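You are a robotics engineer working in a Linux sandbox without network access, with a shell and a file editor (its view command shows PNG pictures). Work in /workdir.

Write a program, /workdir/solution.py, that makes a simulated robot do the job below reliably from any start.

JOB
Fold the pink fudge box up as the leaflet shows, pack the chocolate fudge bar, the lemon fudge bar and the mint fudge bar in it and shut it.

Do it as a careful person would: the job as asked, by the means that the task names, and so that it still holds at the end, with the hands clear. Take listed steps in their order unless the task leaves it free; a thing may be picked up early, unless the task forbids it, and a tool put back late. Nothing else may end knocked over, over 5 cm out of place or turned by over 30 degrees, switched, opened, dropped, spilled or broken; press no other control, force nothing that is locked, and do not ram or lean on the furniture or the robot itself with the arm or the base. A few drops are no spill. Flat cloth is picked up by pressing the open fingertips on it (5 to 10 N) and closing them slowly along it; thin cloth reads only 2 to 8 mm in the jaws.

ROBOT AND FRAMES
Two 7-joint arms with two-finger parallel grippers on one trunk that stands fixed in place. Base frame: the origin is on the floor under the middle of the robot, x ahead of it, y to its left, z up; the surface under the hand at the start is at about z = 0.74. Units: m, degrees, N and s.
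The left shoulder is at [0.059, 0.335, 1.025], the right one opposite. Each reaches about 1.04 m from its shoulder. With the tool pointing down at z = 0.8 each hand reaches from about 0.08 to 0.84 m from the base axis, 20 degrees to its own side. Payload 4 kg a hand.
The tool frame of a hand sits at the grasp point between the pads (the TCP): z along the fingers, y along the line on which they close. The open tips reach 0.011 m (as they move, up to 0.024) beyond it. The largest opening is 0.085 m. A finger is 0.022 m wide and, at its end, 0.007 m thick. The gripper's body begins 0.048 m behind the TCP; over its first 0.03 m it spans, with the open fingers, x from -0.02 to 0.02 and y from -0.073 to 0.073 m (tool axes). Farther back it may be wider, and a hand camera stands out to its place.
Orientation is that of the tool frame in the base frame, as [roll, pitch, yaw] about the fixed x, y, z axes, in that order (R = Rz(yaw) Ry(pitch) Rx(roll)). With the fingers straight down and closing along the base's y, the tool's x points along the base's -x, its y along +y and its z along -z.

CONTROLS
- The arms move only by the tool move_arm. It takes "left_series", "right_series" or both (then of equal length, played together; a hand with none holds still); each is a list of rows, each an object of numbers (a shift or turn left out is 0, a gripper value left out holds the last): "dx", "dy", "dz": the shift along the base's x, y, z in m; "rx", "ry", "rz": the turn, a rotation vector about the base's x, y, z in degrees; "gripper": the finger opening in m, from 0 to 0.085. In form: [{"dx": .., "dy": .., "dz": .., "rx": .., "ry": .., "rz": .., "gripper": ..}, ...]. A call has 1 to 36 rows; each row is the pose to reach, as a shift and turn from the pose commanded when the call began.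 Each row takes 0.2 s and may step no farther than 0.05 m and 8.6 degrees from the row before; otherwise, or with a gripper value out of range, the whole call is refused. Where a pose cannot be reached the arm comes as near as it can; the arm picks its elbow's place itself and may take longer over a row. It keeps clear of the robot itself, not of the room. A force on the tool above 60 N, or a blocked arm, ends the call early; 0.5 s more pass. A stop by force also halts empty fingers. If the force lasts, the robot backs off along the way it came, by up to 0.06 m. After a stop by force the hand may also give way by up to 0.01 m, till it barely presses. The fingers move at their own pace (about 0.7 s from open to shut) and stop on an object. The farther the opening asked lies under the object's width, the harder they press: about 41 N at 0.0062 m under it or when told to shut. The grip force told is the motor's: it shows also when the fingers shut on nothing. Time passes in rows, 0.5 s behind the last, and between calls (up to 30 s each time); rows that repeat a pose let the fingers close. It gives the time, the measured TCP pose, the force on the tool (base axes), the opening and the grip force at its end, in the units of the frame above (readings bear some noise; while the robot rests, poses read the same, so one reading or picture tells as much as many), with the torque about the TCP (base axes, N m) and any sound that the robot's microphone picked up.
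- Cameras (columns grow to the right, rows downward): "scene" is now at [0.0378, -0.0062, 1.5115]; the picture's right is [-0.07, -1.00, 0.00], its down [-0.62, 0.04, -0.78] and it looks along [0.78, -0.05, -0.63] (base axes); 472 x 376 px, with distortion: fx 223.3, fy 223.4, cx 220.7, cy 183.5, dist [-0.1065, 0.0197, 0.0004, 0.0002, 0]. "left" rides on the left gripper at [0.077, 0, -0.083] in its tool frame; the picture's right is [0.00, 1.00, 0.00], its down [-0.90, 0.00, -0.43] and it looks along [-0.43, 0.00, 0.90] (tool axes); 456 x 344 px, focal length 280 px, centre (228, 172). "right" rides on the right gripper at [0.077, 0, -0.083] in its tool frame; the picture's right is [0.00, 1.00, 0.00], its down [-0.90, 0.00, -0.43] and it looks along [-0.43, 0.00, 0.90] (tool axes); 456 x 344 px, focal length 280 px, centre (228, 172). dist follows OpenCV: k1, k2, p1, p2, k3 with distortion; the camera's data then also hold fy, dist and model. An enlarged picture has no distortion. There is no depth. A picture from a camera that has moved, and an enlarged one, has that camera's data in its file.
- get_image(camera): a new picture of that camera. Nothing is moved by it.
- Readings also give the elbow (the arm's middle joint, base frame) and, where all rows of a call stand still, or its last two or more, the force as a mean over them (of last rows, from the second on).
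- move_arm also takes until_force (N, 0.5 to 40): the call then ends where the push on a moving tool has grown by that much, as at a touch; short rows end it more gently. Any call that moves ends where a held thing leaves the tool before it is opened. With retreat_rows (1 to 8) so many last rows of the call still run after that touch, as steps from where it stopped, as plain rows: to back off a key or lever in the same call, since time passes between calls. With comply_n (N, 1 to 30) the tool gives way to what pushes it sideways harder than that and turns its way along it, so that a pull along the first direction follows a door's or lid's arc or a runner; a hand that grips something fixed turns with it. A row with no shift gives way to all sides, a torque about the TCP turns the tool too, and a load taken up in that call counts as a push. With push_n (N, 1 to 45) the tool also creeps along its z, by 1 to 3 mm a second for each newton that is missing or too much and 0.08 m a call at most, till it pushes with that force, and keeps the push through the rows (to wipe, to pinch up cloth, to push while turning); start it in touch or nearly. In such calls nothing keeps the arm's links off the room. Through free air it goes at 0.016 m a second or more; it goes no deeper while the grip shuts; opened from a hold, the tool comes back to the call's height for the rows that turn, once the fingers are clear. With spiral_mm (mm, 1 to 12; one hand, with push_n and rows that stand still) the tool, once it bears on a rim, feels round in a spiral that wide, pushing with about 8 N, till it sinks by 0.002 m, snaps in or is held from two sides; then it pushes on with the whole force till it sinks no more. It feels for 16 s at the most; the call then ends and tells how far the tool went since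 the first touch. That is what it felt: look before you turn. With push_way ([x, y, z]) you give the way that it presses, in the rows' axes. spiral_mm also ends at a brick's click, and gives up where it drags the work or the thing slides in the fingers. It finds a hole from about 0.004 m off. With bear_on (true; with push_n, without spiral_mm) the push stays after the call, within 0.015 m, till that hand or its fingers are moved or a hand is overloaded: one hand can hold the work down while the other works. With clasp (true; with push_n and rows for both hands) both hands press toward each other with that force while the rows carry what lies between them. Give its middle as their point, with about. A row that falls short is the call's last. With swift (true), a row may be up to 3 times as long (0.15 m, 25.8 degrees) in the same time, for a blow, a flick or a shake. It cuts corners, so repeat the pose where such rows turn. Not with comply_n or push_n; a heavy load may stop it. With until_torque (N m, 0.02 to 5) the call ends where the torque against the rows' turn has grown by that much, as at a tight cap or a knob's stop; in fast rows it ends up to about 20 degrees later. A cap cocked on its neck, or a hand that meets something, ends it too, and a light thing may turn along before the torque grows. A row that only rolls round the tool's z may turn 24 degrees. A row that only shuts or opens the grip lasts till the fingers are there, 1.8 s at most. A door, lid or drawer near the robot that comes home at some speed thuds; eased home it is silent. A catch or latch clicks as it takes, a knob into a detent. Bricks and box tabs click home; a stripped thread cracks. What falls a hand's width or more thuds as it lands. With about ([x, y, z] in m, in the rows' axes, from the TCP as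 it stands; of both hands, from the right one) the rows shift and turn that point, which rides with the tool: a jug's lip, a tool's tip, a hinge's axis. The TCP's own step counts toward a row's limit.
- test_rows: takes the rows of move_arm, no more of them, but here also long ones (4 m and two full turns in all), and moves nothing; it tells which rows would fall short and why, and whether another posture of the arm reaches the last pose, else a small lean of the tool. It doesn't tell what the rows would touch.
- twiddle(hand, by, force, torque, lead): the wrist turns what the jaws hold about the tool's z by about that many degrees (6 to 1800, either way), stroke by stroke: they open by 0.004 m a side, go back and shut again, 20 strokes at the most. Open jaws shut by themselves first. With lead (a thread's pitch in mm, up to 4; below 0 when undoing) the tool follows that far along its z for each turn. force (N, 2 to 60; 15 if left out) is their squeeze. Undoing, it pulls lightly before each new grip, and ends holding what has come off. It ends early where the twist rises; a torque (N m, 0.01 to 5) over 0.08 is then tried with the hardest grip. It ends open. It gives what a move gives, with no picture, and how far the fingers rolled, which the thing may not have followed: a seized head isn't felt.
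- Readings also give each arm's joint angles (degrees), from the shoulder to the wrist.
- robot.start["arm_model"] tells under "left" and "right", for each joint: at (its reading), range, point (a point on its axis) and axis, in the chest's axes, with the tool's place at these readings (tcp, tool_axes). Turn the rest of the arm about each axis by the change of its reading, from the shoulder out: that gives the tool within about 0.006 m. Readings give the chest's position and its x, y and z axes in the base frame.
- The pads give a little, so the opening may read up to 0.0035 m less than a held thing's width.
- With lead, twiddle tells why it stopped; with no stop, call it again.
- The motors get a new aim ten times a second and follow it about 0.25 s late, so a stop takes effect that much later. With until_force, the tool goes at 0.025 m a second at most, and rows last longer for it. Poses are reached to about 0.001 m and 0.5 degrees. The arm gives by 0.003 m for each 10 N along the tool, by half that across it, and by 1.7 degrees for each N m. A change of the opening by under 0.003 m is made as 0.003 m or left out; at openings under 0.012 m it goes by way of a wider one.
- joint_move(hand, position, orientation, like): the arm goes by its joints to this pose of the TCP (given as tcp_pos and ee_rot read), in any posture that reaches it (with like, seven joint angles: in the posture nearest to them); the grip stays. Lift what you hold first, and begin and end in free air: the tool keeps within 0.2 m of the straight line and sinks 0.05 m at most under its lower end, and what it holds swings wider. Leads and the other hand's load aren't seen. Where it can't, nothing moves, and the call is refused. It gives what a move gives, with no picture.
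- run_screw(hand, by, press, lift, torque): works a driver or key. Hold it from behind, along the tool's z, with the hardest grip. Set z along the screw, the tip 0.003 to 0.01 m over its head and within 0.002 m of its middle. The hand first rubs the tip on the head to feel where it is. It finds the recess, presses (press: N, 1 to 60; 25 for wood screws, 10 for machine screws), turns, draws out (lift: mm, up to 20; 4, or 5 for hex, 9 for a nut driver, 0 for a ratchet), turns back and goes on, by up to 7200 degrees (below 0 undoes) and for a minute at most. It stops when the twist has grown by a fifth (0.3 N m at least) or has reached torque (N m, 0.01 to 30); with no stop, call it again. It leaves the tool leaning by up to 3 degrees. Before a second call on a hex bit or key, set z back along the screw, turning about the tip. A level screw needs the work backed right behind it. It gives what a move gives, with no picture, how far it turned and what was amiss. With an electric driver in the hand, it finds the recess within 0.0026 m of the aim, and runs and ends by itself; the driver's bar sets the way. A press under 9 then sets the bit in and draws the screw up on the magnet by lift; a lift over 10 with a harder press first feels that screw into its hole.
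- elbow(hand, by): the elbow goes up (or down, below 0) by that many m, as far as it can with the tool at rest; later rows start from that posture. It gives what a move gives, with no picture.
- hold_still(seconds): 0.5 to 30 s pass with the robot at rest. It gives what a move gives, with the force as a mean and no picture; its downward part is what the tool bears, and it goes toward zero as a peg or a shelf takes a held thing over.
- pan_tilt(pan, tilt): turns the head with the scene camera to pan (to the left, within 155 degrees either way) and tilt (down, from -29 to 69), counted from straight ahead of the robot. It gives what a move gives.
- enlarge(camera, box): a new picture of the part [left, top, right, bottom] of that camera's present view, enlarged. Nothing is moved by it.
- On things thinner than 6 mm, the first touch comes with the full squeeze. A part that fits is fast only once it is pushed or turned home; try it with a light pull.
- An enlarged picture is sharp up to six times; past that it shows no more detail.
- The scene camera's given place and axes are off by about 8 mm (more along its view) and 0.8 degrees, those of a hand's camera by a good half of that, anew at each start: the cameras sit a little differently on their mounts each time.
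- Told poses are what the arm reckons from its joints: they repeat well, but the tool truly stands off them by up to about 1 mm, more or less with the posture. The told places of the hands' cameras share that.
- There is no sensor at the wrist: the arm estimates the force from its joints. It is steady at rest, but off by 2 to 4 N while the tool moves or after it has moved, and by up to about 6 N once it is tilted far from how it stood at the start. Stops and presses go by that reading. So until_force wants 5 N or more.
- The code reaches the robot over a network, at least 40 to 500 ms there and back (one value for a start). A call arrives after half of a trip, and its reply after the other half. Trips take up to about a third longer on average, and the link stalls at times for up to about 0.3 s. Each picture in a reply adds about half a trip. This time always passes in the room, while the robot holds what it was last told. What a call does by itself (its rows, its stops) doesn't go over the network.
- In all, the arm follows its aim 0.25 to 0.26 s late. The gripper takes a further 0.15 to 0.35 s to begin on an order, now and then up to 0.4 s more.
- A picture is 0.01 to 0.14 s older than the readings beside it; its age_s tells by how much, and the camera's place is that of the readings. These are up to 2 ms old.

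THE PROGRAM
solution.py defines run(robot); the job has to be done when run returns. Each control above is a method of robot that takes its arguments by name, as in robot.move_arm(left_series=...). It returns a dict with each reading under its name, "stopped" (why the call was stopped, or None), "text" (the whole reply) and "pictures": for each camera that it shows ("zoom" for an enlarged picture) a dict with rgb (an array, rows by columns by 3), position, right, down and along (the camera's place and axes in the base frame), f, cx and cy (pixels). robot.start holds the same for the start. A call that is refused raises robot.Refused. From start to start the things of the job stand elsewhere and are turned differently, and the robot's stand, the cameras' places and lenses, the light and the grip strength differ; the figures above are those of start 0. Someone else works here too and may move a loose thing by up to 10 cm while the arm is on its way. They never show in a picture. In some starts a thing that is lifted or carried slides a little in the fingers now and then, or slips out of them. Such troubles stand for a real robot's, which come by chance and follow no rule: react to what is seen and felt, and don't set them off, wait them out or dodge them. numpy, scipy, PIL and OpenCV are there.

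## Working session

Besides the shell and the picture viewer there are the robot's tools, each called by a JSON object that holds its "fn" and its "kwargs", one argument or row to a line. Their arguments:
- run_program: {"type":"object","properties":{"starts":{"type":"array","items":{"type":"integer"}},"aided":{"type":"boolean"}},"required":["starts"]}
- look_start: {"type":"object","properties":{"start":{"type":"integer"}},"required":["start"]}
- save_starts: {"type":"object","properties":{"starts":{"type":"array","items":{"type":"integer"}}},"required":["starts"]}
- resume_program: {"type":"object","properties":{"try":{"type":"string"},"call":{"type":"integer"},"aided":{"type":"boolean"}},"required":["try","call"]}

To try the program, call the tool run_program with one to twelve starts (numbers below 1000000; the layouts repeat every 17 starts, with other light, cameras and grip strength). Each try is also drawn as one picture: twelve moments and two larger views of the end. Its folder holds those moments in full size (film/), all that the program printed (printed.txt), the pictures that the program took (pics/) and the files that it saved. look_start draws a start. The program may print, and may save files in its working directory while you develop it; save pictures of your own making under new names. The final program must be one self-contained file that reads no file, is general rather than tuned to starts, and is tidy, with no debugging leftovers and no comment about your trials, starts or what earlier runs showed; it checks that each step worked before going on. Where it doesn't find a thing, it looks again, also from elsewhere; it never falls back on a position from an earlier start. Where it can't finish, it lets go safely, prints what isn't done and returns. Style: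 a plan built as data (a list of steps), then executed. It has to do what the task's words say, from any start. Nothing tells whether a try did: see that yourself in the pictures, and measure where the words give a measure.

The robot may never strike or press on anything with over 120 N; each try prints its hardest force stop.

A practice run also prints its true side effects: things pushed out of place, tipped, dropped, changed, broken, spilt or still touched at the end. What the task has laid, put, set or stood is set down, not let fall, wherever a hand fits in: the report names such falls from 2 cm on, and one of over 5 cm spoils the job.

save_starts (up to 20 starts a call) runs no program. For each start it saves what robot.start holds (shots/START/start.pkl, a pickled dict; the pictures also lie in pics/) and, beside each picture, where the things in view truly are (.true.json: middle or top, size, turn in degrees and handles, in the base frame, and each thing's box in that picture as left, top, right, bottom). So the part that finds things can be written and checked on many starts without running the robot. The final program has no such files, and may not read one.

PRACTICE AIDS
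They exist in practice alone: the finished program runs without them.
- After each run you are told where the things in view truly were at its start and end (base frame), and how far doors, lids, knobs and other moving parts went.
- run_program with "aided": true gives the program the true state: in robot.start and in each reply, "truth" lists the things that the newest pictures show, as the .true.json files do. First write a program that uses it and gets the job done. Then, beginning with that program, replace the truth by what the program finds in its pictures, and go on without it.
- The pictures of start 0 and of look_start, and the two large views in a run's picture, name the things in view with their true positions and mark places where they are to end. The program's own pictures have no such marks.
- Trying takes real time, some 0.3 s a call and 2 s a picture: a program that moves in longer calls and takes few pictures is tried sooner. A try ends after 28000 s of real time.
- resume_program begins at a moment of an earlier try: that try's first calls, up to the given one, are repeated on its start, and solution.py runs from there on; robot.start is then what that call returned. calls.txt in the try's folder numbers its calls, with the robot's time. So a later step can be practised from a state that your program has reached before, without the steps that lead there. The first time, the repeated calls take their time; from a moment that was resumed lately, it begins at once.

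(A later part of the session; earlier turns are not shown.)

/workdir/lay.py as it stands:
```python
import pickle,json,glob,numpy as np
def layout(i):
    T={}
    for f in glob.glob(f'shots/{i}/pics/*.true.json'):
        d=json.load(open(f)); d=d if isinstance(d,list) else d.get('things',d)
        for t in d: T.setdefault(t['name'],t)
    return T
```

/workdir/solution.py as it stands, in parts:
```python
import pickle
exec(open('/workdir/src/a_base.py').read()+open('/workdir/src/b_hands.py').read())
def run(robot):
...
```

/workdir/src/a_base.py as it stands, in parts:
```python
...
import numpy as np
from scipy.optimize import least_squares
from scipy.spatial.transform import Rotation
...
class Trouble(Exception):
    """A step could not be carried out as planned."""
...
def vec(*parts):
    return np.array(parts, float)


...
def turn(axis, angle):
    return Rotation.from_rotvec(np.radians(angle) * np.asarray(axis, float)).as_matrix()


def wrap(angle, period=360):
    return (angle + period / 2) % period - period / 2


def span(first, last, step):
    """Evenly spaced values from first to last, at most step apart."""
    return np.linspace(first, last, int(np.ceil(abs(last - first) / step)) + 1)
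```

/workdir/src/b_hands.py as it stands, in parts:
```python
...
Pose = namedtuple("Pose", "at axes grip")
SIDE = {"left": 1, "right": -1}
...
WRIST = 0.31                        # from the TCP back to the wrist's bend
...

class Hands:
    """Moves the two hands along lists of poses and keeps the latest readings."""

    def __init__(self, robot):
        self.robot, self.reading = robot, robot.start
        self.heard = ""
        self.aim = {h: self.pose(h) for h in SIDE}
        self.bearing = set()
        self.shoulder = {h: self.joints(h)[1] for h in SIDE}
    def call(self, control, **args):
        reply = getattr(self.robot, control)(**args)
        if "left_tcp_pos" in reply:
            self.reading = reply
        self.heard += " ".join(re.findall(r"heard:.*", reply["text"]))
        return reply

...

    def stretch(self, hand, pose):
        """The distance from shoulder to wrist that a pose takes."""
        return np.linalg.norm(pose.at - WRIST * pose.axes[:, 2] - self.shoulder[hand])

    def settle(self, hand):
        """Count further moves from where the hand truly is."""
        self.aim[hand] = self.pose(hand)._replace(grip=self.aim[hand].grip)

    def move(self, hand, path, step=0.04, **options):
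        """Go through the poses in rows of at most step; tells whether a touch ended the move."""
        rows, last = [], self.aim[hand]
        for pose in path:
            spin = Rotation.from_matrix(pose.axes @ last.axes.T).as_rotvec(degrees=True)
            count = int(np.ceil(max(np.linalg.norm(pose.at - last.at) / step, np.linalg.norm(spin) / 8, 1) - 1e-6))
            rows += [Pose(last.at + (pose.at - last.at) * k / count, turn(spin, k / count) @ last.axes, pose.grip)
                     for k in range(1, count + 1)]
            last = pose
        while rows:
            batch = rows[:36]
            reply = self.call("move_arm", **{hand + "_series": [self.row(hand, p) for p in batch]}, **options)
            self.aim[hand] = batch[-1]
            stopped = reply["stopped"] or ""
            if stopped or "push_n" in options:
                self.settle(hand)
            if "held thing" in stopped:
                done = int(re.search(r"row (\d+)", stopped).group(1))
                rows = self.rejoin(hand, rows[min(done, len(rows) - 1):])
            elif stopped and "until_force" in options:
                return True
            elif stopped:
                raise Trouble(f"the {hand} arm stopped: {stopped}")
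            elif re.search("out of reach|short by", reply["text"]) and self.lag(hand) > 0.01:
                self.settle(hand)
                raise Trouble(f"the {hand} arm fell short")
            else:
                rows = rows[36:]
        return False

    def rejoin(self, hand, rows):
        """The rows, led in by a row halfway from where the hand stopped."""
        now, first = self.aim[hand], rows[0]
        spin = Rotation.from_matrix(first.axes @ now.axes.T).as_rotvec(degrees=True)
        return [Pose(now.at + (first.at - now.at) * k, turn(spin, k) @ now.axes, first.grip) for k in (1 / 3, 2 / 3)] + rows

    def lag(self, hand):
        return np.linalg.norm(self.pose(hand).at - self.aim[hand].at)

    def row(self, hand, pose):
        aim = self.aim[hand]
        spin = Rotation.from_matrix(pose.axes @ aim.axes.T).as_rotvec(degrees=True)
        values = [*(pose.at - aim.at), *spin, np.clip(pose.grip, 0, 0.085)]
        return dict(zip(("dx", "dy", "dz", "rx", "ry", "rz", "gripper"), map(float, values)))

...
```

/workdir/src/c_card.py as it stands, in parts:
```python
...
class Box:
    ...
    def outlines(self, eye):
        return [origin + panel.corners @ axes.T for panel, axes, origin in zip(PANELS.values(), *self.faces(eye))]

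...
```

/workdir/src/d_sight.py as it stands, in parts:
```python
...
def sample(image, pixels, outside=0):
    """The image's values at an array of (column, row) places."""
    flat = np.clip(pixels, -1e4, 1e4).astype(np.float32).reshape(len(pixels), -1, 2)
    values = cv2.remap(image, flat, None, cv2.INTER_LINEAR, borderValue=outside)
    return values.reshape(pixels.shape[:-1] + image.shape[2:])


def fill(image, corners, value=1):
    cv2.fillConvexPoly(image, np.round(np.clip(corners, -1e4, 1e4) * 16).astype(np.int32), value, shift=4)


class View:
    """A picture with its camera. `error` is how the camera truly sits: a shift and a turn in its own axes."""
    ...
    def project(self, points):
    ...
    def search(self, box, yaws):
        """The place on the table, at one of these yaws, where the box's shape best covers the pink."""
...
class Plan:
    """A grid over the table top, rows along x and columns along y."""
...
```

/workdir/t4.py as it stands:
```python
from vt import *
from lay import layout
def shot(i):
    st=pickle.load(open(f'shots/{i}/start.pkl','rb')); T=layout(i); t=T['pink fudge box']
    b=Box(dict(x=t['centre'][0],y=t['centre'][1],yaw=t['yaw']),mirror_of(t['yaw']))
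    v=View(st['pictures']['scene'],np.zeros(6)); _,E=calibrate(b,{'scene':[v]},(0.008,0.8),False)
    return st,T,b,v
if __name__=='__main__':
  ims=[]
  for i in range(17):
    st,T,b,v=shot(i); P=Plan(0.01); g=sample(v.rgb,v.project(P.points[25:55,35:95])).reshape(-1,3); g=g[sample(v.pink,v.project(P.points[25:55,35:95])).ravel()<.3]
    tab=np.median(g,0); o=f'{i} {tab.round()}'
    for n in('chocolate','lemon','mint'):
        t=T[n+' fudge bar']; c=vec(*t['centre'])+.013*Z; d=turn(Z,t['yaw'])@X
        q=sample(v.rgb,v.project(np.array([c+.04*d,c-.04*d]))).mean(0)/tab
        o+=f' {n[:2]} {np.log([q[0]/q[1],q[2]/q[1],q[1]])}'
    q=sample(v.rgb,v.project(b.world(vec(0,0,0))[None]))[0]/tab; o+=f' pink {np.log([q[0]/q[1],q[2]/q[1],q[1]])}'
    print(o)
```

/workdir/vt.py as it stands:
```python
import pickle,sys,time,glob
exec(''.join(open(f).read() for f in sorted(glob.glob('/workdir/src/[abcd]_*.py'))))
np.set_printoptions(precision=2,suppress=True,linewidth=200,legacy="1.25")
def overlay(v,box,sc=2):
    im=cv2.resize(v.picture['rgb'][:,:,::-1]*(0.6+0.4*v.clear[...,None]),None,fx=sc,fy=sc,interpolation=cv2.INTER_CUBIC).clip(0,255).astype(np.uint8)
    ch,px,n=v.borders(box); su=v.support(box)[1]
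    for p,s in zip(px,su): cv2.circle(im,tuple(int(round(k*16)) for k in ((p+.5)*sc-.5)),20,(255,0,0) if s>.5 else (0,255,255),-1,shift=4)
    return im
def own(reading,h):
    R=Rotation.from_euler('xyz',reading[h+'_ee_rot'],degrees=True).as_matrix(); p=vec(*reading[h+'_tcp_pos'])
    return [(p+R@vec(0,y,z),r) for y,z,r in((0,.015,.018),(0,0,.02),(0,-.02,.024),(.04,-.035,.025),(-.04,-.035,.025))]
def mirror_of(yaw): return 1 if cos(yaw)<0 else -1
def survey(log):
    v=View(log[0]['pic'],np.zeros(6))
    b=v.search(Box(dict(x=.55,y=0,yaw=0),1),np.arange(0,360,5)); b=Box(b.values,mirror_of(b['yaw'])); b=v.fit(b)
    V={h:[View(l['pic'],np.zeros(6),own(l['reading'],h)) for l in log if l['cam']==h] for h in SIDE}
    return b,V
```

```bash
cd /workdir
python3 - <<'E'
import re
s=open('src/b_hands.py').read()
a=s.index('    def move(self, hand, path'); b=s.index('    def lag(self')
s=s[:a]+'''    def move(self, hand, path, step=0.04, **options):
        return self.move_together({hand: path}, step, **options)

    def move_together(self, paths, step=0.04, **options):
        """Go through the poses in rows of at most step; tells whether a touch ended the move."""
        rows = self.fill_in([dict(zip(paths, poses)) for poses in zip(*paths.values())], step)
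        while rows:
            batch = rows[:36]
            series = {hand + "_series": [self.row(hand, row[hand]) for row in batch] for hand in paths}
            reply = self.call("move_arm", **series, **options)
            self.aim.update(batch[-1])
            stopped = reply["stopped"] or ""
            short = re.search("out of reach|short by", reply["text"]) and max(map(self.lag, paths)) > 0.01
            if stopped or short or "push_n" in options:
                for hand in paths:
                    self.settle(hand)
            if "held thing" in stopped:
                done = int(re.search(r"row (\\d+)", stopped).group(1))
                rows = self.fill_in(rows[min(done, len(rows) - 1):], step)
            elif stopped and "until_force" in options:
                return True
            elif stopped or short:
                raise Trouble(stopped or "a pose was out of reach")
            else:
                rows = rows[36:]
        return False

    def fill_in(self, goals, step):
        rows, last = [], self.aim
        for goal in goals:
            count = max(max(np.linalg.norm(pose.at - last[hand].at) / step, np.linalg.norm(spin(last[hand], pose)) / 8)
                        for hand, pose in goal.items())
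            count = max(int(np.ceil(count - 1e-6)), 1)
            rows += [{hand: blend(last[hand], pose, k / count) for hand, pose in goal.items()} for k in range(1, count + 1)]
            last = goal
        return rows

'''+s[b:]
s=s.replace('''        spin = Rotation.from_matrix(pose.axes @ aim.axes.T).as_rotvec(degrees=True)
        values = [*(pose.at - aim.at), *spin,''','''        values = [*(pose.at - aim.at), *spin(aim, pose),''')
s=s.replace('''class Hands:''','''def spin(start, end):
    return Rotation.from_matrix(end.axes @ start.axes.T).as_rotvec(degrees=True)


def blend(start, end, part):
    return Pose(start.at + (end.at - start.at) * part, turn(spin(start, end), part) @ start.axes, end.grip)


class Hands:''')
s=s.replace('''    def stretch(self''','''    def spheres(self):
        """Spheres (centre, radius) that together hold both arms and their hands."""
        spheres = []
        for hand in SIDE:
            at, axes, grip = self.pose(hand)
            finger = [(grip / 2, 0.013, 0.018), (grip / 2, -0.005, 0.02), (grip / 2, -0.022, 0.024),
                      (grip / 4 + 0.035, -0.038, 0.026), (0.03, -0.07, 0.04)]
            spheres += [(at + axes @ vec(0, side * y, z), radius) for y, z, radius in finger for side in (1, -1)]
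            spheres += [(at + axes @ vec(x, 0, -0.095), 0.04) for x in (0.04, 0.075)]
            joints = self.joints(hand)
            line = [at - 0.11 * axes[:, 2], at - WRIST * axes[:, 2], joints[3], joints[1]]
            spheres += [(a + (b - a) * part, 0.06) for a, b in zip(line, line[1:]) for part in span(0, 1, 0.125)]
        return spheres

    def stretch(self''')
open('src/b_hands.py','w').write(s)
E
cat > src/e_table.py <<'E'


# ------------------------------------------------------------------ seeing the table and the bars

BAR = vec(0.105, 0.034, 0.026)
BAR_END = 0.027                     # the coloured part on either side of the label
FLAVOURS = {"chocolate": (-25, 35, 0.26, -3.0, -0.35),     # hue, its spread, strength, darkest, brightest
            "lemon": (-83, 22, 0.34, -0.9, 3.0),
            "mint": (-138, 30, 0.17, -0.7, 3.0)}
Bar = namedtuple("Bar", "at yaw score")


def ramp(value, low, high):
    return np.clip((value - low) / (high - low), 0, 1)


def block(first, last, width, height=0.0):
    return np.array([(x, y, z) for x in (first, last) for y in (-width / 2, width / 2) for z in (0, height)])


class Overhead:
    """A view laid flat on the table."""

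    def __init__(self, view, pitch):
        self.eye, self.plan = view.eye, Plan(pitch)
        pixels = view.project(self.plan.points)
        self.seen = sample(view.clear, pixels) > 0.99
        self.pink = sample(view.pink, pixels)
        self.light = np.log(sample(cv2.GaussianBlur(view.rgb, (0, 0), 0.6), pixels) + 8)

    def shadow(self, points):
        """The outline in the grid of what the points' hull hides."""
        flat = self.eye + (points - self.eye) * ((TABLE - self.eye[2]) / (points[:, 2:] - self.eye[2]))
        return cv2.convexHull(self.plan.cell(flat).astype(np.float32))[:, 0]

    def hidden_by(self, box, margin):
        hidden = np.zeros(self.seen.shape, np.uint8)
        for outline in box.outlines(self.eye):
            fill(hidden, self.shadow(outline))
        return cv2.dilate(hidden, np.ones((2 * round(margin / self.plan.pitch) + 1,) * 2, np.uint8)) > 0

    def edge(self, box):
        """How far ahead the table's near edge is: where the dark floor ends."""
        x, y = self.plan.points[:, 0, 0], self.plan.points[0, :, 1]
        light = np.where(self.seen & ~self.hidden_by(box, 0.005), self.light[..., 1], np.nan)[:, np.abs(y) < 0.3]
        rises = np.ma.median(np.ma.masked_invalid(light[2:] - light[:-2]), axis=1).filled(0)
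        return x[1 + np.argmax(rises * (x[1:-1] < box["x"]))]

    def clutter(self, box, edge):
        """Where something stands on the table: it differs from its surroundings both along x and along y."""
        bare = self.seen & ~self.hidden_by(box, 0.005) & (self.plan.points[..., 0] > edge + 0.008)
        light, reach = np.where(bare[..., None], self.light, np.nan), round(0.1 / self.plan.pitch)
        odd = []
        for axis in (0, 1):
            padded = np.pad(light, [(reach * (k == axis),) * 2 for k in range(3)], constant_values=np.nan)
            around = np.sort(np.lib.stride_tricks.sliding_window_view(padded, 2 * reach + 1, axis)[..., ::2])
            usual = np.take_along_axis(around, np.isfinite(around).sum(-1, keepdims=True) // 2, -1)[..., 0]
            change = np.nan_to_num(light - usual)
            odd.append(np.abs(change[..., 1]) + 2 * np.ptp(change, axis=-1))
        found = (cv2.blur(np.minimum(*odd), (2, 2)) > 0.3) & bare
        return cv2.morphologyEx(found.astype(np.uint8), cv2.MORPH_OPEN, np.ones((2, 2), np.uint8)) > 0

    def likeness(self, flavour, edge):
        """From 0 to 1, how much each place has the colour of this bar's wrapper."""
        table = self.seen & (self.plan.points[..., 0] > edge)
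        bare = table & (self.pink < 0.25) & (np.abs(self.plan.points[..., 0] - edge - 0.19) < 0.18)
        red, green, blue = np.moveaxis(self.light - np.median(self.light[bare if bare.any() else table], axis=0), -1, 0)
        hue, spread, strength, darkest, brightest = FLAVOURS[flavour]
        off = np.abs(wrap(np.degrees(np.arctan2(blue - green, red - green)) - hue))
        return (table * ramp(off, spread + 10, spread - 10) * ramp(np.hypot(red - green, blue - green) / strength, 0.3, 0.7) *
                ramp(green, darkest - 0.1, darkest + 0.1) * ramp(green, brightest + 0.1, brightest - 0.1)).astype(np.float32)

    def find_bar(self, flavour, edge):
        """The bar that shows as two coloured ends with a label between them, or None."""
        like = self.likeness(flavour, edge)
        size = 2 * round(0.07 / self.plan.pitch) + 1

        def mean_over(image, yaw, *shape):
            kernel = np.zeros((size, size), np.float32)
            corners = (block(*shape) @ turn(Z, yaw).T)[:, 1::-1] / self.plan.pitch + size // 2
            fill(kernel, cv2.convexHull(corners.astype(np.float32))[:, 0])
            return cv2.filter2D(image, -1, kernel / kernel.sum())

        best, not_label = (0.3, None, 0), np.maximum(like, ramp(self.pink, 0.3, 0.7))
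        for yaw in range(0, 180, 10):
            ends = np.minimum(*(mean_over(like, way, 0.03, 0.05, 0.028) for way in (yaw, yaw + 180)))
            score = ends - mean_over(not_label, yaw, -0.015, 0.015, 0.025)
            best = max(best, (score.max(), np.unravel_index(score.argmax(), score.shape), yaw), key=lambda b: b[0])
        score, cell, yaw = best
        if cell is None:
            return None
        start = self.plan.points[cell] + (self.eye - self.plan.points[cell]) * BAR[2] / 2 / (self.eye[2] - TABLE)

        def cover(guess):
            inside = np.zeros(like.shape, np.uint8)
            for way in (0, 180):
                end = block(BAR[0] / 2 - BAR_END, BAR[0] / 2, *BAR[1:]) @ turn(Z, yaw + 10 * guess[2] + way).T
                fill(inside, self.shadow(end + vec(*(start[:2] + 0.01 * guess[:2]), TABLE)))
            return (self.seen * (0.45 - like))[inside > 0].sum()

        guess = minimize(cover, np.zeros(3), method="Nelder-Mead",
                         options={"initial_simplex": np.r_[-0.3 * np.ones((1, 3)), 0.6 * np.eye(3)], "maxfev": 70}).x
        return Bar(vec(*(start[:2] + 0.01 * guess[:2]), TABLE), yaw + 10 * guess[2], score)
E
sed -i 's/from scipy.optimize import least_squares/from scipy.optimize import least_squares, minimize/' src/a_base.py
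sed -i 's/\[abcd\]/[a-e]/' vt.py
cat > t7.py <<'E'
from t4 import *
class R: pass
ims=[]
for i in range(17):
    st,T,b,v=shot(i); r=R(); r.start=st; H=Hands(r)
    v2=View(v.picture,np.zeros(6),H.spheres()); v2.eye,v2.axes=v.eye,v.axes
    t0=time.time(); o=Overhead(v2,0.005); e=o.edge(b); c=o.clutter(b,e); t1=time.time()
    s=f'{i} edge {e:.3f}'
    o2=Overhead(v2,0.0025)
    for n in FLAVOURS:
        t=T[n+' fudge bar']; q=o2.find_bar(n,e)
        s+=f' | {n[:2]} '+('None' if q is None else f"{((q.at-t['centre'])[:2]*1000).round()} {wrap(q.yaw-t['yaw'],180):.0f} s{q.score:.2f}")
    print(s,round(t1-t0,1),round(time.time()-t1,1))
    im=(np.exp(o.light)-8)*(0.5+0.5*o.seen[...,None]); im[c]=0.4*im[c]+[150,0,0]; im[int((e-.25)/.005),::3]=[0,0,255]
    ims.append(cv2.resize(im[::-1,::-1,::-1].clip(0,255).astype(np.uint8),None,fx=1.5,fy=1.5))
ims+=[ims[0]*0]*3
cv2.imwrite('v/m.png',np.vstack([np.hstack(ims[k:k+4]) for k in range(0,20,4)]))
E
python3 t7.py
```

```text
0 edge 0.450 | ch [ 42. -62.] 44 s0.84 | le [5. 1.] 3 s1.00 | mi None 0.1 1.3
1 edge 0.400 | ch [2. 0.] -4 s0.91 | le [4. 3.] 0 s1.00 | mi [4. 2.] 2 s0.98 0.1 1.2
2 edge 0.450 | ch [-3.  0.] 5 s0.98 | le [2. 0.] -1 s1.00 | mi [ 4. -0.] 0 s1.00 0.0 1.3
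3 edge 0.350 | ch [-2. -1.] 1 s0.98 | le None | mi None 0.0 1.2
4 edge 0.450 | ch [-2. -0.] 8 s0.93 | le [3. 1.] 1 s1.00 | mi None 0.0 1.2
5 edge 0.400 | ch [4. 5.] 6 s0.99 | le [6. 3.] 2 s0.74 | mi [6. 0.] 2 s1.00 0.1 1.2
6 edge 0.400 | ch [1. 1.] 8 s0.96 | le [2. 0.] -1 s1.00 | mi None 0.1 1.2
7 edge 0.405 | ch [-2.  0.] 0 s0.93 | le [3. 3.] 0 s1.00 | mi [4. 1.] 0 s0.99 0.0 1.2
8 edge 0.400 | ch [-2.  1.] 7 s0.93 | le [5. 1.] -1 s1.00 | mi None 0.0 1.2
9 edge 0.400 | ch [-3.  1.] 7 s0.94 | le [1. 1.] -1 s1.00 | mi [ 1. -0.] 0 s1.00 0.0 1.2
10 edge 0.400 | ch [-1. -0.] -1 s0.96 | le [4. 4.] 0 s0.89 | mi [5. 4.] 0 s1.00 0.0 1.2
11 edge 0.400 | ch [ 39. -27.] -83 s0.71 | le [3. 1.] 0 s1.00 | mi None 0.0 1.2
12 edge 0.450 | ch [-3.  0.] 6 s0.99 | le [1. 2.] 2 s0.98 | mi [3. 1.] 2 s0.98 0.0 1.2
13 edge 0.500 | ch [-4. -0.] -2 s0.97 | le [3. 1.] 0 s1.00 | mi [2. 1.] 1 s1.00 0.0 1.2
14 edge 0.450 | ch [-1. -1.] 3 s0.96 | le [ 3. -1.] -1 s1.00 | mi None 0.0 1.2
15 edge 0.400 | ch [-2. -0.] 1 s1.00 | le [ 4. -1.] 1 s1.00 | mi [2. 1.] -1 s0.52 0.0 1.2
16 edge 0.450 | ch [-1.  1.] 1 s0.97 | le [2. 0.] 2 s1.00 | mi [1. 1.] 3 s1.00 0.0 1.2
```

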